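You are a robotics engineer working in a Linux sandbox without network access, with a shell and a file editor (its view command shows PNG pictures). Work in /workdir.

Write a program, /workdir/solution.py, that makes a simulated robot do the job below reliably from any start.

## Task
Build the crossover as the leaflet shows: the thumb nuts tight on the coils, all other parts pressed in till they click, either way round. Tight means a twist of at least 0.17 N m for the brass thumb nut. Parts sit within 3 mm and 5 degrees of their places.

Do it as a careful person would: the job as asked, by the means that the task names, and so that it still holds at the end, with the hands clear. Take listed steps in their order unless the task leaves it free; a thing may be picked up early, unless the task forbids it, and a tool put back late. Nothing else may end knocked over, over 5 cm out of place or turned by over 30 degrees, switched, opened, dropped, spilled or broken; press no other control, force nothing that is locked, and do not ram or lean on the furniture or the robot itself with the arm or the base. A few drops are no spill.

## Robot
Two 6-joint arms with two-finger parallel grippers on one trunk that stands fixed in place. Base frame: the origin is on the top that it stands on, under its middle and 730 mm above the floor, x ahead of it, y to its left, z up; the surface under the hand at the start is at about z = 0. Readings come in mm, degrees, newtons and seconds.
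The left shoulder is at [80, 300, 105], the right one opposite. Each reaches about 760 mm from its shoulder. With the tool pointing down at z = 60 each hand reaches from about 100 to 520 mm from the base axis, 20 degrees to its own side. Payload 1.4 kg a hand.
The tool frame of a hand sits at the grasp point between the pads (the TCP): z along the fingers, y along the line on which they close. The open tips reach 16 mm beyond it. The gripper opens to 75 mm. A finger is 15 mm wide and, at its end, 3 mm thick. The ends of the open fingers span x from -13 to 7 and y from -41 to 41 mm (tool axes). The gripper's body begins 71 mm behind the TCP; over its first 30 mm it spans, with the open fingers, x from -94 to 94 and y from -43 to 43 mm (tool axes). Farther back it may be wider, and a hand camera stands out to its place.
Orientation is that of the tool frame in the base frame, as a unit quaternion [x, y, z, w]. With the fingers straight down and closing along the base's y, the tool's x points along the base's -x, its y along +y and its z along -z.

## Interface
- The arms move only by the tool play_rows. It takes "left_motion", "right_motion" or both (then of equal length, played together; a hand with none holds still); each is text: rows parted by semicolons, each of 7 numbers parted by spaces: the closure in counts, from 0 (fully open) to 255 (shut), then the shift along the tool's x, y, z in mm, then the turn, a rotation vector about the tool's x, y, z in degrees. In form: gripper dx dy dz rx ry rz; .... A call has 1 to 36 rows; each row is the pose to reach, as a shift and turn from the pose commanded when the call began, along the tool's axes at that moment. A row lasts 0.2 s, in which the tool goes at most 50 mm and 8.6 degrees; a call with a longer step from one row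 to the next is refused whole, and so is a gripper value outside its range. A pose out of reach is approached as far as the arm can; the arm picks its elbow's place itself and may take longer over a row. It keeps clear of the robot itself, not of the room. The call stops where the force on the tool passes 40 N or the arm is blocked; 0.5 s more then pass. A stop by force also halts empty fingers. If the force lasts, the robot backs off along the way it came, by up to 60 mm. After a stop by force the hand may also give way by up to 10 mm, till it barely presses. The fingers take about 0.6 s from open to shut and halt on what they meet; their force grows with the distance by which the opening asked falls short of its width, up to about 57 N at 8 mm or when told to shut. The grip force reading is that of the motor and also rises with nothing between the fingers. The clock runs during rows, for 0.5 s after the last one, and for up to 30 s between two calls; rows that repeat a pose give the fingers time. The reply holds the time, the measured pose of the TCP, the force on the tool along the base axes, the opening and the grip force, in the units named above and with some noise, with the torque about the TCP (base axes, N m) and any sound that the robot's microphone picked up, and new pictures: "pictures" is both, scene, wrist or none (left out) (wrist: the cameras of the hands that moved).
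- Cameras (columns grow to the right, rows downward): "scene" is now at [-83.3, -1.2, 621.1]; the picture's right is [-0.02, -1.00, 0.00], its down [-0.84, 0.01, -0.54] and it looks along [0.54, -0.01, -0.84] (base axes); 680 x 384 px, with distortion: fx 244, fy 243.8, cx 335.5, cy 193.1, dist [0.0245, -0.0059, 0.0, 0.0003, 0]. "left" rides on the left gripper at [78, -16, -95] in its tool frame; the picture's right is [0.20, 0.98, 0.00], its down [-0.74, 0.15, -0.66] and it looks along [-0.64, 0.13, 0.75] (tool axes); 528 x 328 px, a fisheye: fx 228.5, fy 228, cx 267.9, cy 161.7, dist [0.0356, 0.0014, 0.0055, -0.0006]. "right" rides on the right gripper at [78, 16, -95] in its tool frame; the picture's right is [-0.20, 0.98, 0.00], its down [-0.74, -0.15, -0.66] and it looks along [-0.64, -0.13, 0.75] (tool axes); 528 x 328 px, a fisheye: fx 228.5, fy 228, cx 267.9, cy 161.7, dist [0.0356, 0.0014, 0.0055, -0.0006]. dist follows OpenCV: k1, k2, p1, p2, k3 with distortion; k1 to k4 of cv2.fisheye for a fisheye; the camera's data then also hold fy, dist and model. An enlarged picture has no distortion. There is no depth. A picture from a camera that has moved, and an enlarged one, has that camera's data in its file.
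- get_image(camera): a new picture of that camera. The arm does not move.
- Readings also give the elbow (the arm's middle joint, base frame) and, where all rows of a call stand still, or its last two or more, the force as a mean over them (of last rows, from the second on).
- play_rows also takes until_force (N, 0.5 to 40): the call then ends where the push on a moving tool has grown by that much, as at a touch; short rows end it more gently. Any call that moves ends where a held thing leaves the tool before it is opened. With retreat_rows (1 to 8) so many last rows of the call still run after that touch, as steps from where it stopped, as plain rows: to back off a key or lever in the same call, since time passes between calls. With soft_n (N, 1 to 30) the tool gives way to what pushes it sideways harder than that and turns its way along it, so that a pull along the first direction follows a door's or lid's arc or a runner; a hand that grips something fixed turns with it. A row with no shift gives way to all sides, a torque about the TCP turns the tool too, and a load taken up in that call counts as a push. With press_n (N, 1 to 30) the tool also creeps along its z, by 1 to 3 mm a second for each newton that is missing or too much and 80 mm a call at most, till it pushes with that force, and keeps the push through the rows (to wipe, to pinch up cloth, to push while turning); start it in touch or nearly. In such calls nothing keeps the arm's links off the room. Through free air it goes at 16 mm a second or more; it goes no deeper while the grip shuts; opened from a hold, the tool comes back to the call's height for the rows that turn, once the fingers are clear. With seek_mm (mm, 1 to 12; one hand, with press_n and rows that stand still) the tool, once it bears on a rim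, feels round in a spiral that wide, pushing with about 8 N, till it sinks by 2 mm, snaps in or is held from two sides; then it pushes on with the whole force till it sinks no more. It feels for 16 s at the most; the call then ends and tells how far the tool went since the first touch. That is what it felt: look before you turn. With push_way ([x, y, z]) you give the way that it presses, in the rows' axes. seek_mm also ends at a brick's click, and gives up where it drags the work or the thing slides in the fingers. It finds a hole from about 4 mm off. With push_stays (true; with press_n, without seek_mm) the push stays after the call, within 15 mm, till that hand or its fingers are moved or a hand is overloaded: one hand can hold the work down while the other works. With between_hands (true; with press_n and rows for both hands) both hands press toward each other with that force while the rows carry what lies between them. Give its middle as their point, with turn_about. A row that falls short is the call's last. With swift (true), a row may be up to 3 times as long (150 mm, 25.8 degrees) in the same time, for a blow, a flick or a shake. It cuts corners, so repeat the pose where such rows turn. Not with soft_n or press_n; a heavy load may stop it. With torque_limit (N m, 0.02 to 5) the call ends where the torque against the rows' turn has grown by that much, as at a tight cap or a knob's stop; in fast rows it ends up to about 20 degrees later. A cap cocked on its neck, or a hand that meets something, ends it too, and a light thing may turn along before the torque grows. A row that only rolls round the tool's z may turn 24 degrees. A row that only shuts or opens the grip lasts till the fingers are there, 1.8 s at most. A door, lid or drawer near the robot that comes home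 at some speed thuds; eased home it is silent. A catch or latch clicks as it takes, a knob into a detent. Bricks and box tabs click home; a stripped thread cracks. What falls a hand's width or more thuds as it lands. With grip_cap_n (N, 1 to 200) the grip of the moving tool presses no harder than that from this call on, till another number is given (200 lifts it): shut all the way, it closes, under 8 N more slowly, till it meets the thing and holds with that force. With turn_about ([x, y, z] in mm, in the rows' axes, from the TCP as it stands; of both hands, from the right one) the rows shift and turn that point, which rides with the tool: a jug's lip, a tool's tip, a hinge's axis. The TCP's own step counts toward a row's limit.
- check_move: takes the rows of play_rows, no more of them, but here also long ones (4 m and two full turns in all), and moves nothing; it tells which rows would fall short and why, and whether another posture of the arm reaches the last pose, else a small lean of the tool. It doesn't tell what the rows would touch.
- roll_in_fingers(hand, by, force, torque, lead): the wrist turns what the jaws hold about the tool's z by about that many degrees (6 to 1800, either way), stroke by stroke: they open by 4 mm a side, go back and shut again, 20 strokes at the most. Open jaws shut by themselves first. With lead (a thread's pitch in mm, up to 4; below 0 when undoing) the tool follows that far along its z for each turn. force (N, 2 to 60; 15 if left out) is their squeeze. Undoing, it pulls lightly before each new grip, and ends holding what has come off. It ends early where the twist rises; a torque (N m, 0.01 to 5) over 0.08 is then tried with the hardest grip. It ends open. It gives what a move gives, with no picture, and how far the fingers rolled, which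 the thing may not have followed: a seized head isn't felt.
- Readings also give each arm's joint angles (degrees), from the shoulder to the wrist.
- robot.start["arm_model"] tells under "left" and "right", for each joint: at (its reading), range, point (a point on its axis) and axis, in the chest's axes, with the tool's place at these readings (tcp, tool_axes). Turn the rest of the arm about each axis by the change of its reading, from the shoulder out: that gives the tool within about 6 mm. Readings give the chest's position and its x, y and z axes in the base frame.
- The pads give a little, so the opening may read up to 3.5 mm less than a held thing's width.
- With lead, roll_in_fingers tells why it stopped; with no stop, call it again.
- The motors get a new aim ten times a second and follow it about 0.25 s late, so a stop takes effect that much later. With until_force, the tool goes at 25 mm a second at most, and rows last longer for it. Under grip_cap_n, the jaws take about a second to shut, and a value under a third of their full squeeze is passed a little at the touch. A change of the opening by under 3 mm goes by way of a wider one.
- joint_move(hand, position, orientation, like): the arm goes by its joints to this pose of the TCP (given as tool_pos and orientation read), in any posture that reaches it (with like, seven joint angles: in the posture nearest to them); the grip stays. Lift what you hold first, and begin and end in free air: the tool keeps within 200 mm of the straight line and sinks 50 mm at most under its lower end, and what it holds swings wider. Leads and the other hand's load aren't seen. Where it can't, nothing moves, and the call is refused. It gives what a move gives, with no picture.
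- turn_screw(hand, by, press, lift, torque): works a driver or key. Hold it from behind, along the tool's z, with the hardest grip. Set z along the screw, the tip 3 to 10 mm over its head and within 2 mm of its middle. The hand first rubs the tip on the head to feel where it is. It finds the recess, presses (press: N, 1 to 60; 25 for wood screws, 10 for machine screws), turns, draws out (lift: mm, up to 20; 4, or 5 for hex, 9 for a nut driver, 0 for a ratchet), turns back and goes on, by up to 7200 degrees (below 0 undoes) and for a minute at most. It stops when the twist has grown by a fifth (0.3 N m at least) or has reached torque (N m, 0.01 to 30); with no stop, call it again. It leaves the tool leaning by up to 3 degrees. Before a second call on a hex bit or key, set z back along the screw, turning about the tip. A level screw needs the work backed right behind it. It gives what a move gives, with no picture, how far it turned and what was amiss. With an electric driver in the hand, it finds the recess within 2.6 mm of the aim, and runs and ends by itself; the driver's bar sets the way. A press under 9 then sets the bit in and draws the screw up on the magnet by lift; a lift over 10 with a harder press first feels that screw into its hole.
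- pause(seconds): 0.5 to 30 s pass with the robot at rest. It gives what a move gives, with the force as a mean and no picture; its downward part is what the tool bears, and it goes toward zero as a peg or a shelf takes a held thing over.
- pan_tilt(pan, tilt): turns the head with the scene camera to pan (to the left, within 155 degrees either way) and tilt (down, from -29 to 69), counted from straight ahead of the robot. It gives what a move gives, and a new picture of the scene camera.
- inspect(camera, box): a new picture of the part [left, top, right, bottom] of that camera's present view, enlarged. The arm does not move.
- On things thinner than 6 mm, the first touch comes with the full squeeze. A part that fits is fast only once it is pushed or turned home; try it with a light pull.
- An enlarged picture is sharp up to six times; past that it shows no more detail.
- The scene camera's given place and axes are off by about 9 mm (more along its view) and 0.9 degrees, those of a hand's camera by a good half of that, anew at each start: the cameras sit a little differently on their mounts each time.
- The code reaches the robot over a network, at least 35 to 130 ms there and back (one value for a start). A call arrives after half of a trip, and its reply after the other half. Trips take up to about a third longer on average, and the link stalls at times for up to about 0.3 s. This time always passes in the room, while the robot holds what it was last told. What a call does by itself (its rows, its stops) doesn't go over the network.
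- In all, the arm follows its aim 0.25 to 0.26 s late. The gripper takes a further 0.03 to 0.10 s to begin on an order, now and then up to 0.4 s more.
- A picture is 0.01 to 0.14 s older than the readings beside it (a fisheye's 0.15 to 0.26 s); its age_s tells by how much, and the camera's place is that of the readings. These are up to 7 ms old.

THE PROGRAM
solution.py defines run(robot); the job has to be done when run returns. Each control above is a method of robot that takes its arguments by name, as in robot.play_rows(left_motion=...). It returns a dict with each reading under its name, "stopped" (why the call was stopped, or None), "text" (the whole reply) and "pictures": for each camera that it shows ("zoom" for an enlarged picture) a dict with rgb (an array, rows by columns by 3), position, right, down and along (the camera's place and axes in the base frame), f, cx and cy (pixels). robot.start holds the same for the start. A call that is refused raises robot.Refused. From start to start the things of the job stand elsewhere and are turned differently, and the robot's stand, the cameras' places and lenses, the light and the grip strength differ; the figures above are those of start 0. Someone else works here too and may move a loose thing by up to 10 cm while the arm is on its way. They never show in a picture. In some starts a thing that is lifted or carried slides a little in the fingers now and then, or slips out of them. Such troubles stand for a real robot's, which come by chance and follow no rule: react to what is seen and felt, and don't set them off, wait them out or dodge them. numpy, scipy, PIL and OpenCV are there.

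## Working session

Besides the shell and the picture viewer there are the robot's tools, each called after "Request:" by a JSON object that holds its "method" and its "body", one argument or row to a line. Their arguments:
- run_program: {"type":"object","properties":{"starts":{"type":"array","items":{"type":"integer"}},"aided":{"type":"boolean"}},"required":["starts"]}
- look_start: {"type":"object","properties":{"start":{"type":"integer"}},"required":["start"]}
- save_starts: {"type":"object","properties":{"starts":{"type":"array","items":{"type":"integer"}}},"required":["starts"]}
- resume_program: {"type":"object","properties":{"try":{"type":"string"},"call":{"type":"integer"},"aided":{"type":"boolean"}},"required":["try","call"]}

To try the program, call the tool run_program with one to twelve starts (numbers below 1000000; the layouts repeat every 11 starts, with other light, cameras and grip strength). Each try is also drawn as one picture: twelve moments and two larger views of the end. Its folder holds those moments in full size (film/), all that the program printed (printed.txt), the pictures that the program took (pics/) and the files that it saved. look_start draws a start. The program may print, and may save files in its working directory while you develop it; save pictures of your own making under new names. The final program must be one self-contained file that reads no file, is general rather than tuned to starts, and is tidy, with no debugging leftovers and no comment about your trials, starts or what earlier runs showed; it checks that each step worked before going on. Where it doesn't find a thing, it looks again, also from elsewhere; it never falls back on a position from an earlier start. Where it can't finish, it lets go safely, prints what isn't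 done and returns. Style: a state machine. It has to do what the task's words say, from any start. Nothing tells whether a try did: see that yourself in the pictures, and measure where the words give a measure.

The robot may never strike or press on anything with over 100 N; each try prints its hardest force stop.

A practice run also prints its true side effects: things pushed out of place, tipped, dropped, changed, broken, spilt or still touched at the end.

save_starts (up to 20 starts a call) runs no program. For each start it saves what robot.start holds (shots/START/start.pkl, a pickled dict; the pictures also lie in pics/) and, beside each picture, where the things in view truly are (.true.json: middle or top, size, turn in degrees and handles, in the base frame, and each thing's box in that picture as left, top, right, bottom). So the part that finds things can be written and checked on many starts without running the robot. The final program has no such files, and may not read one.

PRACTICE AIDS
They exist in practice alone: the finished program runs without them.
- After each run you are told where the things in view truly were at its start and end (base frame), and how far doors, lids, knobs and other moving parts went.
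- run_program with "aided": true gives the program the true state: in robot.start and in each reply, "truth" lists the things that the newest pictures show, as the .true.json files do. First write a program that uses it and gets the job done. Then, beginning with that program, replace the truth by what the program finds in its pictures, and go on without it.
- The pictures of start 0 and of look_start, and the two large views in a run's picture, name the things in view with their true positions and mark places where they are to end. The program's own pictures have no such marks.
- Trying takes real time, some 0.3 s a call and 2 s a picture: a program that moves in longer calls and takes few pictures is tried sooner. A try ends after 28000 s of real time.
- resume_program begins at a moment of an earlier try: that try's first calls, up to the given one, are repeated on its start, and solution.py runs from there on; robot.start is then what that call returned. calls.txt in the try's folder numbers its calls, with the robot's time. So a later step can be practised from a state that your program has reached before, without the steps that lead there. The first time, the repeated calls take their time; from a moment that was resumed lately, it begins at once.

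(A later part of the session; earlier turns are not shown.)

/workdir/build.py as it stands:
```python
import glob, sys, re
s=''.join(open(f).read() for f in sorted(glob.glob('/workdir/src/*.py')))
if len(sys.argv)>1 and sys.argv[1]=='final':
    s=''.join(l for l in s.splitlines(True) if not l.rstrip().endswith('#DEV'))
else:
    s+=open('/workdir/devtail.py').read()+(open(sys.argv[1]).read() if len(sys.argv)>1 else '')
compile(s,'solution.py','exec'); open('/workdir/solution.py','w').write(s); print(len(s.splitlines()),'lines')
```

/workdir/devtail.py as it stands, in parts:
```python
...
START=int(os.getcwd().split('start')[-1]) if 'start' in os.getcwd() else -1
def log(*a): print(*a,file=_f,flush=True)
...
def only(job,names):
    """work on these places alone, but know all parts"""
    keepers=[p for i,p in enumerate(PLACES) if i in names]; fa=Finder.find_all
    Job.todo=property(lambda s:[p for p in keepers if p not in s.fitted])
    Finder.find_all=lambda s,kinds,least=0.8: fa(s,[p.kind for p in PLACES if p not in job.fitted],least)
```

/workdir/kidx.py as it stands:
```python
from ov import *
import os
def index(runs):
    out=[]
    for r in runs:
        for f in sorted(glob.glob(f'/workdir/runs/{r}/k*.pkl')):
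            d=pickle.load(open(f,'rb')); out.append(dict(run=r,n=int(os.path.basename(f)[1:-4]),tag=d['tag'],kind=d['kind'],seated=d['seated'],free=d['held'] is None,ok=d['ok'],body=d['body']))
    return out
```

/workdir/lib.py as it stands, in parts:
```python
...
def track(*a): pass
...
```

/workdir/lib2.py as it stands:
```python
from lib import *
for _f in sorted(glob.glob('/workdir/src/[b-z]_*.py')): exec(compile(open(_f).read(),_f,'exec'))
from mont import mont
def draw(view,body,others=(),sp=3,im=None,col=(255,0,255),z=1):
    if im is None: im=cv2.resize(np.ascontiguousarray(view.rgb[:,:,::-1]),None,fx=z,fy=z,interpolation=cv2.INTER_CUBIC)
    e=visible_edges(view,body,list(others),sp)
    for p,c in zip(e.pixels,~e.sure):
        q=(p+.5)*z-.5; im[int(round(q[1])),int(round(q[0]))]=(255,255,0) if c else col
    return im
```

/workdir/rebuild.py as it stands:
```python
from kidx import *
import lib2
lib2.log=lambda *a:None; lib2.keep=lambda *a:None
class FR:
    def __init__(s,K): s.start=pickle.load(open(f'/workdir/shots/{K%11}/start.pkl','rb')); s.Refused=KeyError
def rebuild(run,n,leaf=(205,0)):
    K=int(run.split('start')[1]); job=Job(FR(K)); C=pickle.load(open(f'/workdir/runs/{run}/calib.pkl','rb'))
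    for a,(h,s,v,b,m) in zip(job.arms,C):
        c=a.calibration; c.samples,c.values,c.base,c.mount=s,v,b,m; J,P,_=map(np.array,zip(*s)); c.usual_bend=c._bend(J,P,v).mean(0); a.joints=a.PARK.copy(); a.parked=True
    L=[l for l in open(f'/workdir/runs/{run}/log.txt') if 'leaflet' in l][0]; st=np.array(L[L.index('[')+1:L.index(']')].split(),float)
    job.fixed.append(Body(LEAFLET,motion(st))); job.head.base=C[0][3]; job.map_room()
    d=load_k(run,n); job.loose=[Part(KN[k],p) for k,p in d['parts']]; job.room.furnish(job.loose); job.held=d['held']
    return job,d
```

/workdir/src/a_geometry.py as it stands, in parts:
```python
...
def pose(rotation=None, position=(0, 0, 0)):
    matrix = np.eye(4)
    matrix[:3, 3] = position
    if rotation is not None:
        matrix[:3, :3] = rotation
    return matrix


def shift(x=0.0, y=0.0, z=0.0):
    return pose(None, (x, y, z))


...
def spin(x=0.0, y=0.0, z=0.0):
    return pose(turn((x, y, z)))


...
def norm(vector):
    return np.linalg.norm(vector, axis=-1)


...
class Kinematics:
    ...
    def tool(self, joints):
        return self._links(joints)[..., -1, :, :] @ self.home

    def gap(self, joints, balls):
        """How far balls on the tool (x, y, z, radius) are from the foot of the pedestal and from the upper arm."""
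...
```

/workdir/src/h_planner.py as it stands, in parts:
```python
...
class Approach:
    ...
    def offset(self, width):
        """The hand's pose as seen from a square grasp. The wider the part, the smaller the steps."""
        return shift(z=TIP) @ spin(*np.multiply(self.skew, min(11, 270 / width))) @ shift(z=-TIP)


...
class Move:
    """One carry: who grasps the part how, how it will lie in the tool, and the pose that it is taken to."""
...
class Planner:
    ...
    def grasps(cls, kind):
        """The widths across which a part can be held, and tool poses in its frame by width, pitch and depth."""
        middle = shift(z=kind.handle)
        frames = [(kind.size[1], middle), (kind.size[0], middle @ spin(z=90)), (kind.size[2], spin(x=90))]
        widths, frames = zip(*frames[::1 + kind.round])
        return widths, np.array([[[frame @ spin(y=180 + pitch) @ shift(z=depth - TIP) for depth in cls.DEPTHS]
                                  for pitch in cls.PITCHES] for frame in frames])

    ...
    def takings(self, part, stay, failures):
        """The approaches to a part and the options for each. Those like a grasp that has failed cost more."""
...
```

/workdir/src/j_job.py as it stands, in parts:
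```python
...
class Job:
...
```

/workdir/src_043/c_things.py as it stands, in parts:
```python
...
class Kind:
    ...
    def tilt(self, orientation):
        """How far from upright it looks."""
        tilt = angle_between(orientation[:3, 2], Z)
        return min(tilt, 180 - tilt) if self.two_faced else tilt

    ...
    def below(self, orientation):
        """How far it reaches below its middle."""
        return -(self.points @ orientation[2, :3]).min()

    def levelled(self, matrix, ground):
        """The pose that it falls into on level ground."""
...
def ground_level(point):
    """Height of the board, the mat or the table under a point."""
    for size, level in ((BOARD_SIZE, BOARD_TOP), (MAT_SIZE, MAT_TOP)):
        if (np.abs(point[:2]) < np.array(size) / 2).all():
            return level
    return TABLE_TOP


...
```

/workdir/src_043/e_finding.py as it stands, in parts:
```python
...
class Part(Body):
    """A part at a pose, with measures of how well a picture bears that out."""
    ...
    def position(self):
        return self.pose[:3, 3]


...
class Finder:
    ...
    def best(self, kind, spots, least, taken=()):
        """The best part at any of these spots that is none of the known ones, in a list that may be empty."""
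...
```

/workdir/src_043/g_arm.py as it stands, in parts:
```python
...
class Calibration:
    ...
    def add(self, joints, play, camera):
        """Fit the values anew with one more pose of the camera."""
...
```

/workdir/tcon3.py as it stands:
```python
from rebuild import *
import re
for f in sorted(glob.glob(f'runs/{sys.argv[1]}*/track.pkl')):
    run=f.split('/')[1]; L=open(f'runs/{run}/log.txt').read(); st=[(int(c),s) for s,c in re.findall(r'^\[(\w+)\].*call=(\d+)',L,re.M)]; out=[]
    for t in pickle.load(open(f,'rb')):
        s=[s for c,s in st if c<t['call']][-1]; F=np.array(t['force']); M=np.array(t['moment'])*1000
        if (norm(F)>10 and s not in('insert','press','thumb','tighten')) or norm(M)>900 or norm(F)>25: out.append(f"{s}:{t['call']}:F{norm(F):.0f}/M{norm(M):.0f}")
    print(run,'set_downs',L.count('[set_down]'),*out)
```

```bash
cd /workdir && grep -n "Approach\|TROUBLE\|down \|MISS\|  near\|facing\|\[grasp\|\[set_down" runs/045_start223/log.txt | sed 's/Approach(spare.*skew/skew/; s/  */ /g' | awk '/plan/{p=$0;next} /\[grasp/{print p; n=0;next} /near/{n++; if(n>2)next} {print}' | cut -c1-190; echo; grep -n "plan thumb\|TROUBLE\|down \|found\|  !" runs/045_start228/log.txt | sed 's/Approach(spare.*skew/skew/; s/  */ /g' | grep -v torque | cut -c1-200
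```

```text
103: plan large coil [145. 338. 4. -0. -0. -0.] left 58 85.0 [143. 336. 15. 13. 1. -85.] cost 21.6 True [40. 85. 15. 0. 0. 0.] skew=(-2, 0, 2))
111: down [-0.19 0.47 0.13]
113: near ['0.51/-5', '0.51/-5', '0.86/144'] moved [-0.9 0.7 -0.08] turned [ 4.91 -0.76 0.65] #17
117: facing 0.055942865516899906
122: near ['0.58/22', '0.58/21', '0.92/164'] moved [ 0.5 -0.33 5.37] turned [-0.2 8.9 -0.01] #19
184: plan small coil [ 86. 247. 0. -0. 0. -0.] left 38 63.0 [ 88. 245. 12. 4. 10. -105.] cost 18.8 True [ 40. -60. 11. 0. 0. 0.] skew=(1, 0, -2))
190: down [-0.98 0.03 -0.46]
192: near ['0.77/73', '0.78/76', '0.79/77'] moved [-0.53 -0.04 -0.76] turned [-1.4 -1.43 -0.18] #28
196: facing 0.1499714534321258
201: near ['0.85/92', '0.85/92', '0.85/100'] moved [-0.46 0.02 0.76] turned [-0.93 -1.57 -0.12] #30
240: plan resistor [-102. -365. -3. -0. 0. 102.] right 48 71.0 [-102. -368. 13. 11. 1. 17.] cost 21.8 True [ -40. -105. 8. 0. 0. 0.] skew=(-2, 0, -1))
246: down [ 0.28 0.08 -0.56]
248: near ['0.68/14', '0.67/14', '0.80/62'] moved [ 0.27 0.41 -0.55] turned [ 2.21 -0.8 -1.46] TURNED #38
252: facing 1.569018714646162
257: near ['0.78/60', '0.78/60', '0.79/61'] moved [-1.74 -0.58 2.58] turned [0.89 1.17 0.58] #40
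273: MISS [-1.04 2.42]
320: plan resistor [ 16. -265. -3. 0. -0. 152.] right 48 67.0 [ 14. -264. 14. -10. -6. 62.] cost 21.8 True [-40. -72. 8. 0. 0. 0.] skew=(2, 0, 0))
325: down [ 0.07 0. -0.4 ]
327: near ['0.57/-11', '0.57/-12', '0.87/74'] moved [-1. 0.04 1.89] turned [-5.97 -0.62 2.6 ] TURNED #52
331: facing 1.3610674336291246
336: near ['0.78/70', '0.78/70', '0.81/79'] moved [-1.74 -0.6 2.89] turned [-1.54 0.08 -1.49] #54
369: plan terminal block [-137. -193. -1. -0. -0. 99.] right 16 35.0 [-131. -192. 14. 16. 19. 98.] cost 21.2 True [ 0. -139. 10. 0. 0. 0.] skew=(-2, 0, 0))
376: down [-0.85 -0.5 -0.32]
378: near ['0.75/37', '0.75/38', '0.80/46'] moved [-0.5 -0.06 -2.38] turned [-1.75 -0.47 -0.45] #58
382: facing 0.026337030940996025
387: near ['0.75/60', '0.75/60', '0.77/65'] moved [ 0.57 0.13 -0.59] turned [-2. -0.06 -0.06] #60
423: plan terminal block [-150. -77. -1. 0. -0. 5.] left 16 39.0 [-150. -77. 15. 0. -0. -17.] cost 17.7 True [ 0. 139. 10. 0. 0. 0.] skew=(0, 0, 2))
433: down [-0.48 0.19 -1.17]
435: near ['0.76/29', '0.76/28', '0.80/35'] moved [ 1.84 0.04 -0.29] turned [ 1.19 -0.26 0.57] #64
439: facing 0.101173267531588
444: near ['0.81/68', '0.81/68', '0.82/72'] moved [ 1.12 -0.31 -1.35] turned [0.94 0.4 0.79] #66
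479: plan fuse [ 50. -215. -1. 0. -0. -2.] right 10 33.0 [ 48. -215. 15. -1. -7. 20.] cost 17.9 True [ 48. -112. 11. 0. 0. 90.] skew=(0, 0, -2))
486: down [-1.05 -0.21 0.24]
488: near ['0.59/-8', '0.55/-11', '0.54/-15'] moved [-1.51 0.57 -5.25] turned [-1.25 9.66 0.65] #70
492: facing 0.054750395920649085
497: near ['0.71/9', '0.71/10', '0.82/30'] moved [ 4.3 0.65 -5.71] turned [ -0.3 -13.47 -0.74] TURNED #72
501: facing inf
502:TROUBLE the fuse can't be fitted the way it lies in the fingers
479: plan fuse [ 50. -215. -1. 0. -0. -2.] right 10 33.0 [ 48. -215. 15. -1. -7. 20.] cost 17.9 True [ 48. -112. 11. 0. 0. 90.] skew=(0, 0, -2))
528: down [-0.01 0.43 1.03]
530: near ['0.77/19', '0.77/20', '0.79/23'] moved [0.54 0.12 0.09] turned [-0.5 -1. -0.45] #75
534: facing 0.05717791656435233
539: near ['0.79/25', '0.79/25', '0.81/30'] moved [ 0.54 0.08 -0.84] turned [-0.52 -0.99 -0.18] #77
580: plan black capacitor [ 153. -300. 2. -0. 0. 0.] right 21.0 48.0 [ 148. -298. 17. -18. -14. 52.] cost 23.1 True [-37. -36. 15. 0. 0. 0.] skew=(2, 0, 2))
588: down [1.16 0.21 0.49]
590: near ['0.62/13', '0.61/13', '0.85/45'] moved [-5.33 -0.47 -0.18] turned [ 1.97 4.6 -0.14] #83
594: facing 0.0010181550003501
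599: near ['0.68/23', '0.68/23', '0.79/36'] moved [-1.27 -0.01 1.52] turned [1.79 3.88 0.01] #85
640: plan yellow capacitor [-123. -14. 12. -0. 0. -0.] left 34 61.0 [-126. -11. 22. 8. -20. -150.] cost 22.0 True [-37. 95. 22. 0. 0. 0.] skew=(-2, 0, 2))
647: down [ 0.14 -0.24 0.96]
649: near ['0.67/30', '0.67/30', '0.86/62'] moved [-0.34 0.78 -2.85] turned [ 2.14 -1.93 -0. ] #91
653: facing 7.103074612925148e-06
658: near ['0.70/23', '0.71/24', '0.80/40'] moved [ 0.3 -0.15 0.07] turned [ 2.13 -1.63 -0. ] #93

6: found 14 of 6 [('large coil', [180.0, 290.0, 0.0]), ('medium coil', [-1.0, 295.0, 2.0]), ('yellow capacitor', [70.0, -394.0, 0.0]), ('blue capacitor', [-112.0, -346.0, 9.0]), ('small coil', [-77.0,
110: down [0.16 0.39 1.01]
135: down [-0.06 0.47 0.94]
196: down [-0.17 -0.02 -0.95]
248: down [-0.15 0.42 0.69]
309: plan thumb nut [-177. -26. -6. 14. -26. -52.] right 25 40.0 [-181. -26. 9. 4. -14. -7.] cost 1.6 True [ 40. -60. 32. 0. 0. 0.] 
310: plan thumb nut [-192. 78. -13. 0. -0. 0.] left 25 40.0 [-192. 78. 3. 0. -0. 15.] cost 0.4 True [40. 85. 40. 0. 0. 0.] 
311: plan thumb nut [ 81. 359. -2. 0. -0. -0.] left 25 40.0 [ 83. 353. 17. 15. 19. -74.] cost 2.8 True [40. 85. 40. 0. 0. 0.] 
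317: plan thumb nut [-192. 78. -12. -0. 0. 0.] left 25 40.0 [-192. 78. 3. 0. 0. 15.] cost 0.6 True [40. 85. 40. 0. 0. 0.] 
321: down [-0.21 0.25 0.11]
435: plan thumb nut [-177. -26. -6. 14. -26. -52.] right 25 40.0 [-181. -26. 9. 4. -14. -7.] cost 1.6 True [ 40. -60. 32. 0. 0. 0.] 
436: plan thumb nut [ 81. 359. -2. 0. -0. -0.] left 25 40.0 [ 83. 353. 17. 15. 19. -74.] cost 2.8 True [40. 8. 36. 0. 0. 0.] 
444: plan thumb nut [-175. -26. -11. 3. -9. -53.] right 25 40.0 [-177. -26. 8. 0. -2. -8.] cost 1.1 True [ 40. -60. 32. 0. 0. 0.] 
450: down [-0.28 -0.42 0.05]
455:TROUBLE the fingers are 0 mm apart on a part 25 mm wide
457: ! {'stopped': 'stopped in row 1 (right hand): the held thing left the tool; the commanded pose is now the measured one'}
459:TROUBLE the right arm was stopped: stopped in row 1 (right hand): the held thing left the tool; the commanded pose is now the measured one
468: found 10 of 2 [('yellow capacitor', [70.0, -394.0, 0.0]), ('blue capacitor', [-112.0, -347.0, 9.0]), ('red capacitor', [119.0, -182.0, 6.0]), ('black capacitor', [-16.0, -389.0, -7.0]), ('thumb n
471: plan thumb nut [ 81. 360. -2. 0. -0. -0.] left 25 40.0 [ 83. 354. 17. 15. 19. -74.] cost 3.0 True [40. 8. 36. 0. 0. 0.] 
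472: plan thumb nut [-177. -50. -10. 90. -10. -10.] right 25 40.0 [-182. -55. 4. -8. -16. 77.] cost 15.7 False [-126. -130. 1. 51. -67. -115.] 
478: plan thumb nut [ 80. 358. -3. 0. -0. 0.] left 25 40.0 [ 82. 353. 14. 15. 19. -74.] cost 2.9 True [40. 8. 36. 0. 0. 0.] 
484: down [-0.35 0.52 -0.23]
684: plan thumb nut [-177. -50. -10. 90. -10. -10.] right 25 40.0 [-182. -55. 4. -8. -16. 77.] cost 15.9 False [-126. -130. 1. 51. -67. -115.] 
692: plan thumb nut [-177. -48. -9. 90. -11. -11.] right 25 40.0 [-182. -53. 3. -8. -16. 76.] cost 15.7 False [-126. -130. 1. 51. -67. -115.] 
696: down [0.04 0.38 0.35]
711: plan thumb nut [-126. -130. 1. 66. -87. -101.] right 25 40.0 [-136. -124. 10. -10. -37. -29.] cost 14.2 False [-126. -131. 0. -6. 23. 178.] 
717: plan thumb nut [-120. -128. 1. 51. -67. -116.] right 25 40.0 [-127. -124. 13. -6. -22. -30.] cost 9.5 False [-126. -131. -1. -3. 11. 180.] 
724: down [0.09 0.38 0.56]
739: plan thumb nut [-126. -131. -2. -0. 0. 180.] right 25 40.0 [-125. -132. 14. 3. 7. -45.] cost 0.8 True [ 40. -60. 32. 0. 0. 0.] 
745: plan thumb nut [-128. -132. -2. 0. -0. 180.] right 25 40.0 [-127. -133. 13. 3. 7. -45.] cost 1.0 True [ 40. -60. 32. 0. 0. 0.] 
749: down [-0.04 0.15 -0.44]
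```

```bash
cd /workdir && cat > cfg_banish.py <<'E'
VERBOSE=True; SEATED=False
def setup(job):
    idx,BAD={0:([0,1,2,3,4,5],[(-219,218),(-226,283),(-236,296),(-240,168),(-233,232),(-227,290)]),
             1:([6,7,8,9,10,11,12,13],[(180,-75),(-219,-374),(-262,110),(185,-400),(-225,-307),(-223,-396),(280,-301),(247,-290)])}[START%2]
    only(job,idx); old=Planner.plan; gone=set(); back=set()
    def plan(s,part,places,others,stay,failures=()):
        key=len(job.fitted); kind=part.kind
        if key in gone:
            if key not in back and norm(part.position[:2]-BAD[key])>45 and job.counts['searches']<2: return None,None
            return old(s,part,places,others,stay,failures)
        A1,T1,C1=s.takings(part,stay,failures); best=None
        for yaw in ((0,) if kind.round and kind.tilt(part.pose)<45 else range(0,180,15)):
            M=kind.levelled(shift(*BAD[key],0)@spin(z=yaw)@pose(part.pose[:3,:3]),ground_level(np.r_[BAD[key],0.]))
            A2,T2,C2=s.takings(Part(kind,M),0,[]); hard=C2.min()
            C2[[bool(a.skew[2]) and not kind.round or a.least<2 for a in A2]]=np.inf
            total=C1.min(0)+C2.min(0)+s.DEPTH_COSTS
            if np.isfinite(total.min()) and (best is None or hard>best[0]): best=hard,total,T2,C2,M
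        if best is None: log('  cannot banish'); gone.add(key); back.add(key); return old(s,part,places,others,stay,failures)
        hard,total,T2,C2,M=best; g=np.unravel_index(total.argmin(),total.shape); a,b=C1[(slice(None),*g)].argmin(),C2[(slice(None),*g)].argmin()
        w=s.grasps(kind)[0][g[1]]; tool=T1[(a,*g)]; held=A1[a].offset(w)@inverse(tool)@part.pose; target=T2[(b,*g)]@held
        target=shift(z=ground_level(M[:3,3])+kind.below(target)-target[2,3])@target
        m=Move(s.arms[g[0]],tool,w,w+A1[a].spare,A1[a].lift,held,target,False,total[g]); m.approach=A1[a]; m.banish=True; log('  BANISH hard',hard)
        return m,places[0]
    Planner.plan=plan; sd=Job.set_down
    def set_down(s):
        key=len(s.fitted)
        if not getattr(s.move,'banish',0): back.add(key); return sd(s)
        Planner.LIFT=30.
        try: sd(s)
        finally: Planner.LIFT=50.; gone.add(key)
        s.counts=Counter(); log('BANISHED'); return s.survey
    Job.set_down=set_down
E
python build.py cfg_banish.py
```

```text
2572 lines
```

Request:
{"method": "run_program", "body": {
  "starts": [212,223]
}}

```text
start 212: the program ran to its end; ended at 115 s after 75 calls; force stops 0; side effects: none; picture: runs/046_start212/film.png
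truly, at the start (base frame, mm): large copper coil middle [503.0, 400.0, 26.0], turned 0.0 degrees; medium copper coil middle [208.0, 365.0, 24.0], turned -57.0 degrees; small copper coil middle [454.0, 326.0, 22.0], turned -177.0 degrees; brass thumb nut middle [472.0, 41.0, 21.0], turned -143.0 degrees; brass thumb nut middle [503.0, 270.0, 21.0], turned 113.0 degrees; brass thumb nut middle [471.0, 163.0, 21.0], turned -111.0 degrees; ceramic resistor middle [373.0, -201.0, 20.0], turned -118.0 degrees; ceramic resistor middle [254.0, -299.0, 20.0], turned 12.0 degrees; green terminal block middle [208.0, -11.0, 21.0], turned -85.0 degrees; green terminal block middle [220.0, -128.0, 21.0], turned -171.0 degrees; orange blade fuse middle [406.0, -151.0, 22.0], turned -3.0 degrees; yellow can capacitor middle [234.0, 51.0, 34.0], turned 1.0 degrees; blue can capacitor middle [501.0, -108.0, 31.0], turned -15.0 degrees; red can capacitor middle [553.0, -221.0, 18.0], turned 149.0 degrees; black can capacitor middle [510.0, -235.0, 26.0], turned 86.0 degrees; circuit board middle [357.0, 65.0, 38.0], turned -90.0 degrees
truly, at the end (base frame, mm): large copper coil middle [142.0, 282.0, 15.0], turned 135.0 degrees; medium copper coil middle [173.0, 368.0, 19.0], turned -83.0 degrees; small copper coil middle [454.0, 326.0, 22.0], turned -177.0 degrees; brass thumb nut middle [472.0, 41.0, 21.0], turned -143.0 degrees; brass thumb nut middle [503.0, 270.0, 21.0], turned 113.0 degrees; brass thumb nut middle [471.0, 163.0, 21.0], turned -111.0 degrees; ceramic resistor middle [373.0, -201.0, 20.0], turned -118.0 degrees; ceramic resistor middle [254.0, -299.0, 20.0], turned 12.0 degrees; green terminal block middle [208.0, -11.0, 21.0], turned -85.0 degrees;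 green terminal block middle [220.0, -128.0, 21.0], turned -171.0 degrees; orange blade fuse middle [406.0, -151.0, 22.0], turned -3.0 degrees; yellow can capacitor middle [234.0, 51.0, 34.0], turned 1.0 degrees; blue can capacitor middle [501.0, -108.0, 31.0], turned -15.0 degrees; red can capacitor middle [553.0, -221.0, 18.0], turned 149.0 degrees; black can capacitor middle [510.0, -235.0, 26.0], turned 86.0 degrees; circuit board middle [357.0, 65.0, 38.0], turned -90.0 degrees
truly, parts that move: flight case left latch turns from 0 (shut) to 70 (open) degrees: 0 at the start, 0 to 0 on the way, 0 at the end; cable reeler crank turns from 0 (shut) to 360 (open) degrees: 0 at the start, 0 to 0 on the way, 0 at the end
set_down: the left arm was stopped: out of reach
recover: the left arm was stopped: out of reach
recover: the left arm was stopped: out of reach
recover: the left arm was stopped: out of reach
recover: the left arm was stopped: out of reach
recover: the left arm was stopped: out of reach
recover: the left arm was stopped: out of reach
recover: the left arm was stopped: out of reach
recover: the left arm was stopped: out of reach
recover: the left arm was stopped: out of reach
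recover: the left arm was stopped: out of reach
stop: the left arm was stopped: out of reach
Not done: the large coil at (40, 85) is not fitted.
Not done: the medium coil at (40, 8) is not fitted.
Not done: the small coil at (40, -60) is not fitted.
Not done: the thumb nut at (40, 85) is not fitted.
Not done: the thumb nut at (40, 8) is not fitted.
Not done: the thumb nut at (40, -60) is not fitted.

start 223: the program ran to its end; ended at 903 s after 580 calls; force stops 0; side effects: none; picture: runs/046_start223/film.png
truly, at the start (base frame, mm): large copper coil middle [503.0, 400.0, 26.0], turned 0.0 degrees; medium copper coil middle [208.0, 365.0, 24.0], turned -57.0 degrees; small copper coil middle [454.0, 326.0, 22.0], turned -177.0 degrees; brass thumb nut middle [472.0, 41.0, 21.0], turned -143.0 degrees; brass thumb nut middle [503.0, 270.0, 21.0], turned 113.0 degrees; brass thumb nut middle [471.0, 163.0, 21.0], turned -111.0 degrees; ceramic resistor middle [373.0, -201.0, 20.0], turned -118.0 degrees; ceramic resistor middle [254.0, -299.0, 20.0], turned 12.0 degrees; green terminal block middle [208.0, -11.0, 21.0], turned -85.0 degrees; green terminal block middle [220.0, -128.0, 21.0], turned -171.0 degrees; orange blade fuse middle [406.0, -151.0, 22.0], turned -3.0 degrees; yellow can capacitor middle [234.0, 51.0, 34.0], turned 1.0 degrees; blue can capacitor middle [501.0, -108.0, 31.0], turned -15.0 degrees; red can capacitor middle [553.0, -221.0, 18.0], turned 149.0 degrees; black can capacitor middle [510.0, -235.0, 26.0], turned 86.0 degrees; circuit board middle [357.0, 65.0, 38.0], turned -90.0 degrees
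truly, at the end (base frame, mm): large copper coil middle [503.0, 400.0, 26.0], turned 0.0 degrees; medium copper coil middle [208.0, 365.0, 24.0], turned -56.0 degrees; small copper coil middle [454.0, 326.0, 22.0], turned -177.0 degrees; brass thumb nut middle [472.0, 41.0, 21.0], turned -143.0 degrees; brass thumb nut middle [503.0, 270.0, 21.0], turned 113.0 degrees; brass thumb nut middle [471.0, 163.0, 21.0], turned -111.0 degrees; ceramic resistor middle [318.0, -41.0, 31.0], turned 90.0 degrees; ceramic resistor middle [318.0, -8.0, 31.0], turned 90.0 degrees; green terminal block middle [356.0, 203.0, 32.0], turned 90.0 degrees; green terminal block middle [359.0, -75.0, 32.0], turned 91.0 degrees; orange blade fuse middle [406.0, -47.0, 33.0], turned 90.0 degrees; yellow can capacitor middle [234.0, 51.0, 34.0], turned 1.0 degrees; blue can capacitor middle [320.0, 111.0, 42.0], turned 136.0 degrees; red can capacitor middle [320.0, 67.0, 40.0], turned -78.0 degrees; black can capacitor middle [321.0, 28.0, 37.0], turned -48.0 degrees; circuit board middle [357.0, 64.0, 38.0], turned -90.0 degrees
truly, parts that move: flight case left latch turns from 0 (shut) to 70 (open) degrees: 0 at the start, 0 to 0 on the way, 0 at the end; cable reeler crank turns from 0 (shut) to 360 (open) degrees: 0 at the start, 0 to 0 on the way, 0 at the end
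Fitted: the resistor at (-40, -72).
Fitted: the resistor at (-40, -105).
Fitted: the terminal block at (0, 139).
Fitted: the terminal block at (0, -139).
Fitted: the fuse at (48, -112).
Fitted: the black capacitor at (-37, -36).
Fitted: the red capacitor at (-37, 3).
Fitted: the blue capacitor at (-37, 47).
```

```bash
cd /workdir; tail -qn1 runs/04[356]_start*/log.txt; nproc; uptime; ps aux --sort=-%cpu | head -4 | cut -c1-150; grep -n -A28 "\[set_down" runs/046_start212/log.txt | sed 's/  */ /g' | cut -c1-330; grep "plan" runs/046_start212/log.txt | tail -1
```

```text
END t=487 real=879 call=311
END t=207 real=443 call=131
END t=163 real=347 call=107
END t=150 real=312 call=106
END t=264 real=578 call=175
END t=779 real=1623 call=454
END t=468 real=825 call=323
END t=779 real=1466 call=466
END t=114 real=195 call=75
END t=902 real=1506 call=580
2
 15:49:13 up  3:18,  0 users,  load average: 0.16, 0.17, 0.12
USER       PID %CPU %MEM    VSZ   RSS TTY      STAT START   TIME COMMAND
root         1  0.4  0.3  65320 13032 ?        S<Ll 12:31   0:50 /process_api --firecracker-init --addr 0.0.0.0:2024 --max-ws-buffer-size 32768 --bloc
root       438  0.3  0.0      0     0 ?        I    12:31   0:37 [kdamond.0]
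118:[set_down] t=93 real=164 call=55
119- travel left share 0 spare 2.0
120- mv left err [ 7.91 3.97 -3.75] dq [ 0.27 -0.57 -0.21 -1.98 1.07 0.25] F [0.1, 0.3, -2.1] w 55.7
121- near ['0.90/109', '0.90/109', '0.90/108'] moved [-0.43 0.05 0.69] turned [ 0.41 -0.2 0.17] #18
122- held [ 0.04 -0.03 -0.14] [-0.04 -0.02 -0. ]
123- mv left err [ 3.12 1.93 -2.46] dq [ 0.08 -0.32 0.11 -1.08 0.51 -0.01] F [-0.1, 0.1, -2.2] w 55.7
124- mv left err [ 2.55 1.08 -2.22] dq [ 0.02 0.28 -0.03 -0.82 0.23 0.05] F [-0.4, 0.0, -3.0] w 55.7
125- mv left err [ 1.65 0.96 -1.17] dq [-0.01 0. -0.02 -0.48 0.23 0.03] F [0.1, 0.6, -3.7] w 55.7
126- mv left err [ 1.46 0.71 -0.91] dq [-0.27 0.06 -0.02 -0.4 -0.03 -0.16] F [0.3, -0.2, -3.7] w 55.7
127- mv left err [3.03 0.48 1.79] dq [-0.03 0.19 -0.78 0.34 -0.12 -0.24] F [0.7, 0.0, -0.9] w 55.7
128- mv left err [-2.35 -2.21 4.63] dq [ 0.28 0.42 -0.66 1.72 -0.41 0.25] F [-0.2, 0.2, -0.8] w 72.9
129- ! {'left hand out of reach, approached as far as the arm can': "row 2 (row 2: the arm would meet the robot's body; short by 11.0 mm and 0.0 degrees)"}
130- mv left err [-4.87 -0.66 -4.81] dq [-0.78 1.24 1.26 -0.65 -0.41 -0.51] F [0.4, 0.5, 0.0] w 72.9
131-TROUBLE the left arm was stopped: out of reach
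132-[recover] t=106 real=186 call=64
133- ! {'left hand out of reach, approached as far as the arm can': "row 1 (row 1: the arm would meet the robot's body; short by 17.0 mm and 2.0 degrees)"}
134- mv left err [ 0.01 -0.01 -7.31] dq [-0.01 0.78 1.16 -1.94 -0. -0.01] F [-0.5, -1.7, -1.2] w 72.9
135-TROUBLE the left arm was stopped: out of reach
136-[recover] t=106 real=187 call=65
137- ! {'left hand out of reach, approached as far as the arm can': "row 1 (row 1: the arm would meet the robot's body; short by 16.0 mm and 2.0 degrees)"}
138- mv left err [ 0.11 -0.01 -7.31] dq [-0. 0.8 1.14 -1.95 -0. -0. ] F [0.7, 0.6, -1.0] w 72.9
139-TROUBLE the left arm was stopped: out of reach
140-[recover] t=107 real=188 call=66
141- ! {'left hand out of reach, approached as far as the arm can': "row 1 (row 1: the arm would meet the robot's body; short by 17.0 mm and 2.0 degrees)"}
142- mv left err [ 0.02 -0. -7.31] dq [-0.01 0.77 1.16 -1.95 -0. -0.01] F [0.2, -0.2, 0.6] w 72.9
143-TROUBLE the left arm was stopped: out of reach
144-[recover] t=108 real=188 call=67
145- ! {'left hand out of reach, approached as far as the arm can': "row 1 (row 1: the arm would meet the robot's body; short by 16.0 mm and 2.0 degrees)"}
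146- mv left err [ 0.02 -0. -7.31] dq [-0.01 0.77 1.16 -1.95 -0. -0.01] F [-0.2, -0.9, 0.2] w 72.9
  plan large coil [147. 335.   3.  -0.   0.  -0.] left 58 73.0 [ 146.  330.   17.   20.   16. -103.] cost 13.1 False [-219.  218.   -7.   -0.    0.  135.] 
```

```bash
cd /workdir && grep -n " plan\|TROUBLE\|down \|MISS\|\[grasp\|BANISHED\|cannot" runs/046_start223/log.txt | sed 's/Approach(spare.*skew/skew/; s/  */ /g' | awk '/plan/{p=$0;next} /\[grasp/{print p; n=0;next} /set_down/{next} {print}' | cut -c1-170; python tcon3.py 046 | tail -12
```

```text
105: plan resistor [-102. -364. -1. 0. -0. 102.] right 12 27.0 [-104. -355. 10. -25. -31. -75.] cost 11.8 False [180. -75. -14. 0. 0. 177.] 
110: down [ 0.29 0.62 -0.2 ]
128:BANISHED
143: plan resistor [178. -73. -3. 26. -1. 178.] left 12 27.0 [169. -73. 8. 1. -36. -1.] cost 18.7 False [-126. 100. 3. -23. 0. -178.] 
152: down [ 0.19 0.64 -0.04]
174: plan resistor [-123. 101. -3. -0. 0. -179.] left 12 27.0 [-123. 101. 13. 0. 0. 1.] cost 1.8 True [-40. -72. 8. 0. 0. 0.] 
179: down [-0.57 0.08 -0.55]
228: plan resistor [ 16. -267. -3. 0. -0. 152.] right 12 27.0 [ 18. -268. 13. 2. 7. -28.] cost 29.3 False [-219. -374. -12. -8. 28. -148.] 
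232: down [-0.09 0.78 0.08]
247:BANISHED
261: plan resistor [-221. -370. -14. 0. -0. -151.] right 12 35.0 [-214. -366. 0. -2. 31. 50.] cost 30.7 False [ -40. -230. -3. 0. 0. 90.] skew=(0, 0, -2))
268: down [-0.53 0.24 1. ]
290: plan resistor [ -43. -229. -2. -0. 0. 89.] right 12 27.0 [ -43. -229. 14. -0. 0. 89.] cost 1.6 True [ -40. -105. 8. 0. 0. 0.] 
294: down [ 0.37 -0.59 0.48]
343: plan terminal block [-149. -78. -1. -0. -0. 5.] left 16 31.0 [-154. -78. 15. 23. 1. -173.] cost 7.3 False [-262. 110. -12. 0. -0. 170.] 
347: down [-0.73 -0.36 0.28]
362:BANISHED
377: plan terminal block [-262. 110. -12. 0. -0. 171.] left 16 31.0 [-259. 110. 4. 1. 8. -9.] cost 7.9 True [ 0. 139. 10. 0. 0. 0.] 
382: down [0.46 0.52 0.07]
430: plan terminal block [-137. -191. -1. 0. 0. 100.] right 16 31.0 [-136. -193. 15. 7. -5. 100.] cost 23.1 False [ 185. -400. -10. -19. -13. 66.] 
438: down [0.04 0.38 0.51]
453:BANISHED
467: plan terminal block [ 188. -403. -13. -0. 0. 66.] right 16 41.0 [ 185. -402. 3. -9. -6. 44.] cost 19.0 True [ 0. -139. 10. 0. 0. 0.] skew=(1, 0, 2))
476: down [-0.35 0.07 -0.82]
523: plan fuse [ 50. -216. 1. 0. 0. -3.] right 28 43.0 [ 50. -225. 17. 24. 23. -91.] cost 30.3 False [-225. -307. -11. -0. 0. 132.] 
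528: down [-1.05 -0.04 -0.16]
543:BANISHED
557: plan fuse [-229. -313. -10. -0. -0. 131.] right 10 37.0 [-222. -311. 2. -7. 27. -22.] cost 29.9 False [-126. -130. -0. 0. 0. 120.] skew=(2, 0, -2))
563: down [ 0.28 -0.46 0.99]
585: plan fuse [-127. -129. 1. -0. -0. 119.] right 10 25.0 [-126. -131. 17. 8. -5. 119.] cost 1.3 True [ 48. -112. 11. 0. 0. 90.] 
590: down [-0.15 0.36 -0.58]
634: cannot banish
641: plan black capacitor [ 185. -327. -8. -180. -0. 0.] right 21.0 36.0 [ 177. -331. 3. 10. -36. 29.] cost 27.6 False [ -40. -230. 3. -92. 92. 96.] 
651: down [ 0.21 0.77 -0.87]
672: plan black capacitor [ -31. -229. -0. -81. 80. 111.] right 21.0 36.0 [ -34. -224. 10. -15. -27. -58.] cost 12.9 False [-100. -300. 6. 7. 13. -0.] 
680: down [-0.22 -0.38 -0.25]
701: plan black capacitor [-103. -299. 4. -0. -0. -0.] right 21.0 36.0 [-103. -299. 17. -0. -0. 15.] cost 0.7 True [-37. -36. 15. 0. 0. 0.] 
708: down [ 0.55 0.22 -0.54]
761: plan red capacitor [ 196. -287. -5. -0. -0. -0.] right 24 39.0 [ 192. -281. 4. -20. -34. -58.] cost 10.2 False [ 280. -301. -5. -0. 0. 75.] 
770: down [ 0.1 0.01 -0.7 ]
784:BANISHED
798: plan red capacitor [ 277. -302. -5. -86. -158. 0.] right 24 39.0 [ 271. -301. 4. -4. -37. -12.] cost 26.7 False [-126. -210. 5. -99. -41. -31.] 
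807: down [0.51 0.32 0.95]
838: plan red capacitor [-128. -212. 1. 88. -25. 25.] right 24 39.0 [-129. -218. 11. 22. -25. 88.] cost 14.0 False [-100. -300. 9. 16. 4. 89.] 
844: down [ 0.38 -0.64 -0.8 ]
865: plan red capacitor [-105. -299. 7. -0. -0. 90.] right 24 39.0 [-105. -297. 20. -6. 6. 90.] cost 1.0 True [-37. 3. 18. 0. 0. 0.] 
870: down [-0.09 -0.01 0.12]
909: cannot banish
922: plan blue capacitor [ 182. -155. -6. -90. -9. -21.] right 40 55.0 [ 175. -155. 8. -1. -27. -8.] cost 22.4 False [-100. -300. 4. -81. -47. 47.] 
930: down [-0.44 0.13 -0.65]
965: plan blue capacitor [-101. -300. 3. -80. 82. -110.] right 29.0 44.0 [-106. -297. 13. -39. 10. 145.] cost 21.3 False [-126. -130. 4. -78. -45. -0.] 
971: down [-0.53 -0.78 -0.32]
1004: plan blue capacitor [-128. -130. 4. 49. 79. -45.] right 29.0 44.0 [-125. -137. 18. 29. -21. 117.] cost 14.7 False [-126. -130. 12. -14. 11. 104.] 
1009: down [-0.35 -0.21 0.33]
1032: plan blue capacitor [-128. -136. 9. -0. -0. 105.] left 29.0 44.0 [-128. -136. 21. 0. -0. 45.] cost 0.5 True [-37. 47. 20. 0. 0. 0.] 
1041: down [-0.49 0.43 -1.55]
046_start212 set_downs 1
046_start223 set_downs 16
```

```bash
cd /workdir && for r in runs/038_start2* runs/044_start*; do echo $r $(stat -c %y $r/calls.txt | cut -c12-19) $(ls -tr $r/*.pkl $r/pics/* 2>/dev/null| head -1 | xargs stat -c %y | cut -c12-19) $(tail -n1 $r/log.txt 2>/dev/null); done; cat tself2.py | head -50; cat > t3.py <<'E'
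from rebuild import *
job,d=rebuild('046_start212',3); T=pickle.load(open('runs/046_start212/track.pkl','rb')); a=job.arms[0]
for t in T[-23:-9]:
    op=t['w']; balls = [(0, side * (op / 2 + 12), z, 0) for side in (-1, 1) for z in (-14, 14)]+[(x, y, -61, 17) for x in (-61, -9) for y in (-43, 43)] + [(81, a.drawn_mount[1, 3], -117, 11)]
    print(t['call'],t['q'].round(0),np.array([a.kinematics.gap(t['q'][None],np.array([b]))[0] for b in balls]).round(),'cmd',a.kinematics.gap(t['cmd'][None],np.array(balls)).round(1),t['sag'].round(1))
print(a.kinematics.tool(t['q']), a.kinematics.points)
E
python t3.py; tail -n 12 runs/046_start212/log.txt | cut -c1-200
```

```text
runs/038_start216 00:00:00 06:35:32 END t=1608 real=3287 call=791
runs/038_start217 00:00:00 06:36:13 END t=1221 real=2673 call=658
runs/038_start218 00:00:00 06:35:29 END t=1190 real=2643 call=692
runs/038_start219 00:00:00 06:35:28 END t=1222 real=2751 call=672
runs/038_start220 00:00:00 06:35:32 END t=1110 real=2480 call=619
runs/038_start221 00:00:00 06:36:15 END t=1143 real=2549 call=647
runs/038_start222 00:00:00 06:36:12 END t=1174 real=2595 call=677
runs/038_start223 00:00:00 06:36:08 END t=1158 real=2601 call=653
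runs/044_start228 00:00:00 00:00:00
runs/044_start229 00:00:00 00:00:00
runs/044_start230 00:00:00 00:00:00
runs/044_start231 00:00:00 00:00:00
from rebuild import *
rows=pickle.load(open('v/bound.pkl','rb'))
job=Job(FR(1)); KK={a.hand:a.kinematics for a in job.arms}
R=[r for r in rows if r[3] is not None]; n=len(R); print(n,len(rows))
def prep(R,mid=True):
    T=np.array([blend(r[2],r[3],.5) if mid else r[2] for r in R]); side=np.array([1 if r[0]=='left' else -1 for r in R]); op=np.array([r[1] for r in R])
    T[:,0,3]-=60; T[:,1,3]-=300*side
    J=np.array([(r[4]+r[5])/2 if mid else r[4] for r in R])
    EL=np.array([apply(KK[r[0]]._links(j)[1],KK[r[0]].points[2])-(60,300*s,0) for r,j,s in zip(R,J,side)])
    SH=np.array([apply(KK[r[0]]._links(j)[1],KK[r[0]].points[1])-(60,300*s,0) for r,j,s in zip(R,J,side)])
    return T,side,op,J,EL,SH
D0=prep(R)
print(D0[5][:3],KK['left'].points)
P0=dict(pl=80,px=0,ph=20,pr=45,dh=105,dr=55,ur=46,mr=60,fy=4,rx=5,ry=15,rz=-40,rr=8,cx=73,cz=-112,cr=19,bx0=-45,bx1=7,by=60,bz=-60,br=2,fr=2,mx=-60)
def model(p,data=D0,full=False):
    T,side,op,J,EL,SH=data; n=len(T); g=dict(zip(P0,p))
    H=np.zeros((n,9,4))
    H[:,0:2]=(0,0,14,g['fr']); H[:,0:2,1]=(op[:,None]/2+g['fy'])*(1,-1)
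    H[:,2:4]=(g['rx'],0,g['rz'],g['rr']); H[:,2:4,1]=(op[:,None]/2+g['ry'])*(1,-1)
    H[:,4]=(g['cx'],0,g['cz'],g['cr']); H[:,4,1]=-16*side
    H[:,5:9]=[(x,y,g['bz'],g['br']) for x in (g['bx0'],g['bx1']) for y in (-g['by'],g['by'])]
    P=H[...,:3]@T[:,:3,:3].swapaxes(1,2)+T[:,None,:3,3]
    one=np.ones((n,1))
    M=np.c_[g['mx']*one,-300*side,0*one]
    caps=[(one*(g['px'],-g['pl'],g['ph']),one*(g['px'],g['pl'],g['ph']),g['pr']),(one*(0,0,0),one*(0,0,g['dh']),g['dr']),(SH,EL,g['ur']),(M,M+600*Z,g['mr'])]
    D=[]
    for a,b,r in caps:
        Q=P-a[:,None]; u=(b-a)[:,None]; t=np.clip((Q*u).sum(-1)/(u*u).sum(-1),0,1); D.append(norm(Q-t[...,None]*u)-r-H[...,3])
    D=np.stack(D,-1)
    return D if full else D.min((1,2))
if __name__=='__main__':
    p0=np.array(list(P0.values()),float)
    f=least_squares(lambda p:np.r_[model(p),(p-p0)/10],p0,loss='soft_l1',f_scale=3)
    print({k:round(v,1) for k,v in zip(P0,f.x)}); r=model(f.x); print(np.percentile(r,[0,1,5,25,50,75,95,99,100]).round(1))
    D=model(f.x,full=True); idx=D.reshape(n,-1).argmin(1); import collections
    for k,c in sorted(collections.Counter(idx).items()): print('hand',k//4,'body',k%4,c,np.percentile(r[idx==k],[0,50,100]).round(1))
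    T,side,op,J=D0[:4]
    for i in np.argsort(-r)[:14]: print(r[i].round(),T[i,:3,3].round(),J[i].round(),side[i],idx[i]//4,idx[i]%4)
    F=[r for r in rows if r[3] is None]
    if F: print('free',np.percentile(model(f.x,prep(F,False)),[0,1,5,25,50]).round(1))
51 [   2.   35.   85.   56.  115. -106.] [298. 317. 369. 388. 246. 314. 252. 316. 263.] cmd [245.7] [-0.1  0.2 -0.4  0.3 -0.1 -0.1]
52 [   2.   35.   85.   55.  115. -106.] [299. 318. 370. 389. 246. 314. 253. 317. 264.] cmd [245.8] [-0.   0.3 -0.4  0.3 -0.  -0.1]
53 [   2.   35.   85.   56.  115. -106.] [305. 324. 362. 381. 246. 314. 252. 316. 263.] cmd [245.8] [-0.   0.3 -0.5  0.4  0.   0. ]
55 [   2.   34.   78.   66.  114. -105.] [284. 302. 343. 361. 224. 295. 233. 299. 255.] cmd [225.1] [-0.   0.3 -0.5  0.4  0.   0. ]
56 [-10.  -7. 138.  72.  85.  17.] [60. 53. 20. 16. 92. 66. 54. 16. 12.] cmd [10.1] [-0.  -0.2 -1.   0.   0.6 -0. ]
58 [-10.  -5. 140.  69.  85.  16.] [59. 50. 22. 14. 91. 65. 52. 13.  9.] cmd [7.2] [-0.2  0.2 -0.8  1.4 -0.1 -0.2]
59 [-11.  -5. 140.  69.  85.  16.] [57. 48. 21. 12. 91. 64. 52. 12.  9.] cmd [4.5] [-0.3  0.3 -0.9  1.9 -0.3 -0.2]
60 [-11.  -5. 140.  69.  85.  16.] [57. 47. 20. 11. 90. 63. 51. 12.  9.] cmd [3.7] [-0.3  0.2 -0.9  2.2 -0.4 -0.2]
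61 [-11.  -5. 140.  69.  84.  16.] [57. 47. 20. 10. 90. 62. 51. 11.  8.] cmd [2.9] [-0.3  0.2 -0.9  2.4 -0.5 -0.3]
62 [-10.  -4. 140.  68.  84.  16.] [58. 50. 22. 14. 93. 65. 53. 14.  9.] cmd [4.3] [-0.2  0.2 -0.8  2.5 -0.5 -0.2]
63 [-10.  -4. 140.  70.  84.  17.] [58. 48. 13.  3. 89. 60. 50.  9.  9.] cmd [0.3] [-0.2  0.2 -0.8  2.5 -0.5 -0.2]
64 [-11.  -7. 138.  76.  84.  16.] [56. 43.  4. -3. 81. 53. 46.  6. 10.] cmd [-1.3] [-0.2  0.2 -0.8  2.5 -0.5 -0.2]
65 [-11.  -7. 138.  76.  84.  16.] [56. 43.  4. -3. 81. 53. 46.  6. 10.] cmd [-6.6] [-0.2  0.2 -0.8  2.5 -0.5 -0.2]
66 [-11.  -7. 138.  76.  84.  16.] [56. 43.  4. -3. 81. 53. 46.  6. 10.] cmd [-6.6] [-0.2  0.2 -0.8  2.5 -0.5 -0.2]
[[ -0.78  -0.47  -0.42 133.83]
 [ -0.43   0.88  -0.19 284.53]
 [  0.46   0.03  -0.89  58.09]
 [  0.     0.     0.     1.  ]] [[ 60.1 300.   64.2]
 [ 80.1 299.9 105.1]
 [195.2 299.2 342.7]
 [447.3 297.6 349.4]
 [484.7 297.4 274.3]
 [444.2 297.5 240.1]]
     mv left err [ 0.03  0.   -7.31] dq [-0.01  0.76  1.16 -1.95 -0.   -0.01] F [0.4, -0.4, 0.5] w 72.9
TROUBLE the left arm was stopped: out of reach
[recover] t=113 real=194 call=73
    ! {'left hand out of reach, approached as far as the arm can': "row 1 (row 1: the arm would meet the robot's body; short by 17.0 mm and 2.0 degrees)"}
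     mv left err [ 0.03  0.   -7.31] dq [-0.01  0.76  1.16 -1.95 -0.   -0.01] F [0.7, -0.6, -1.0] w 72.9
TROUBLE the left arm was stopped: out of reach
[stop] t=114 real=195 call=74
    ! {'left hand out of reach, approached as far as the arm can': "row 1 (row 1: the arm would meet the robot's body; short by 15.0 mm and 2.0 degrees)"}
     mv left err [ 0.03 -0.   -7.21] dq [-0.01  0.75  1.15 -1.92 -0.   -0.01] F [0.3, -0.9, -1.4] w 72.9
TROUBLE the left arm was stopped: out of reach
[let_go] t=114 real=195 call=75
END t=114 real=195 call=75
```

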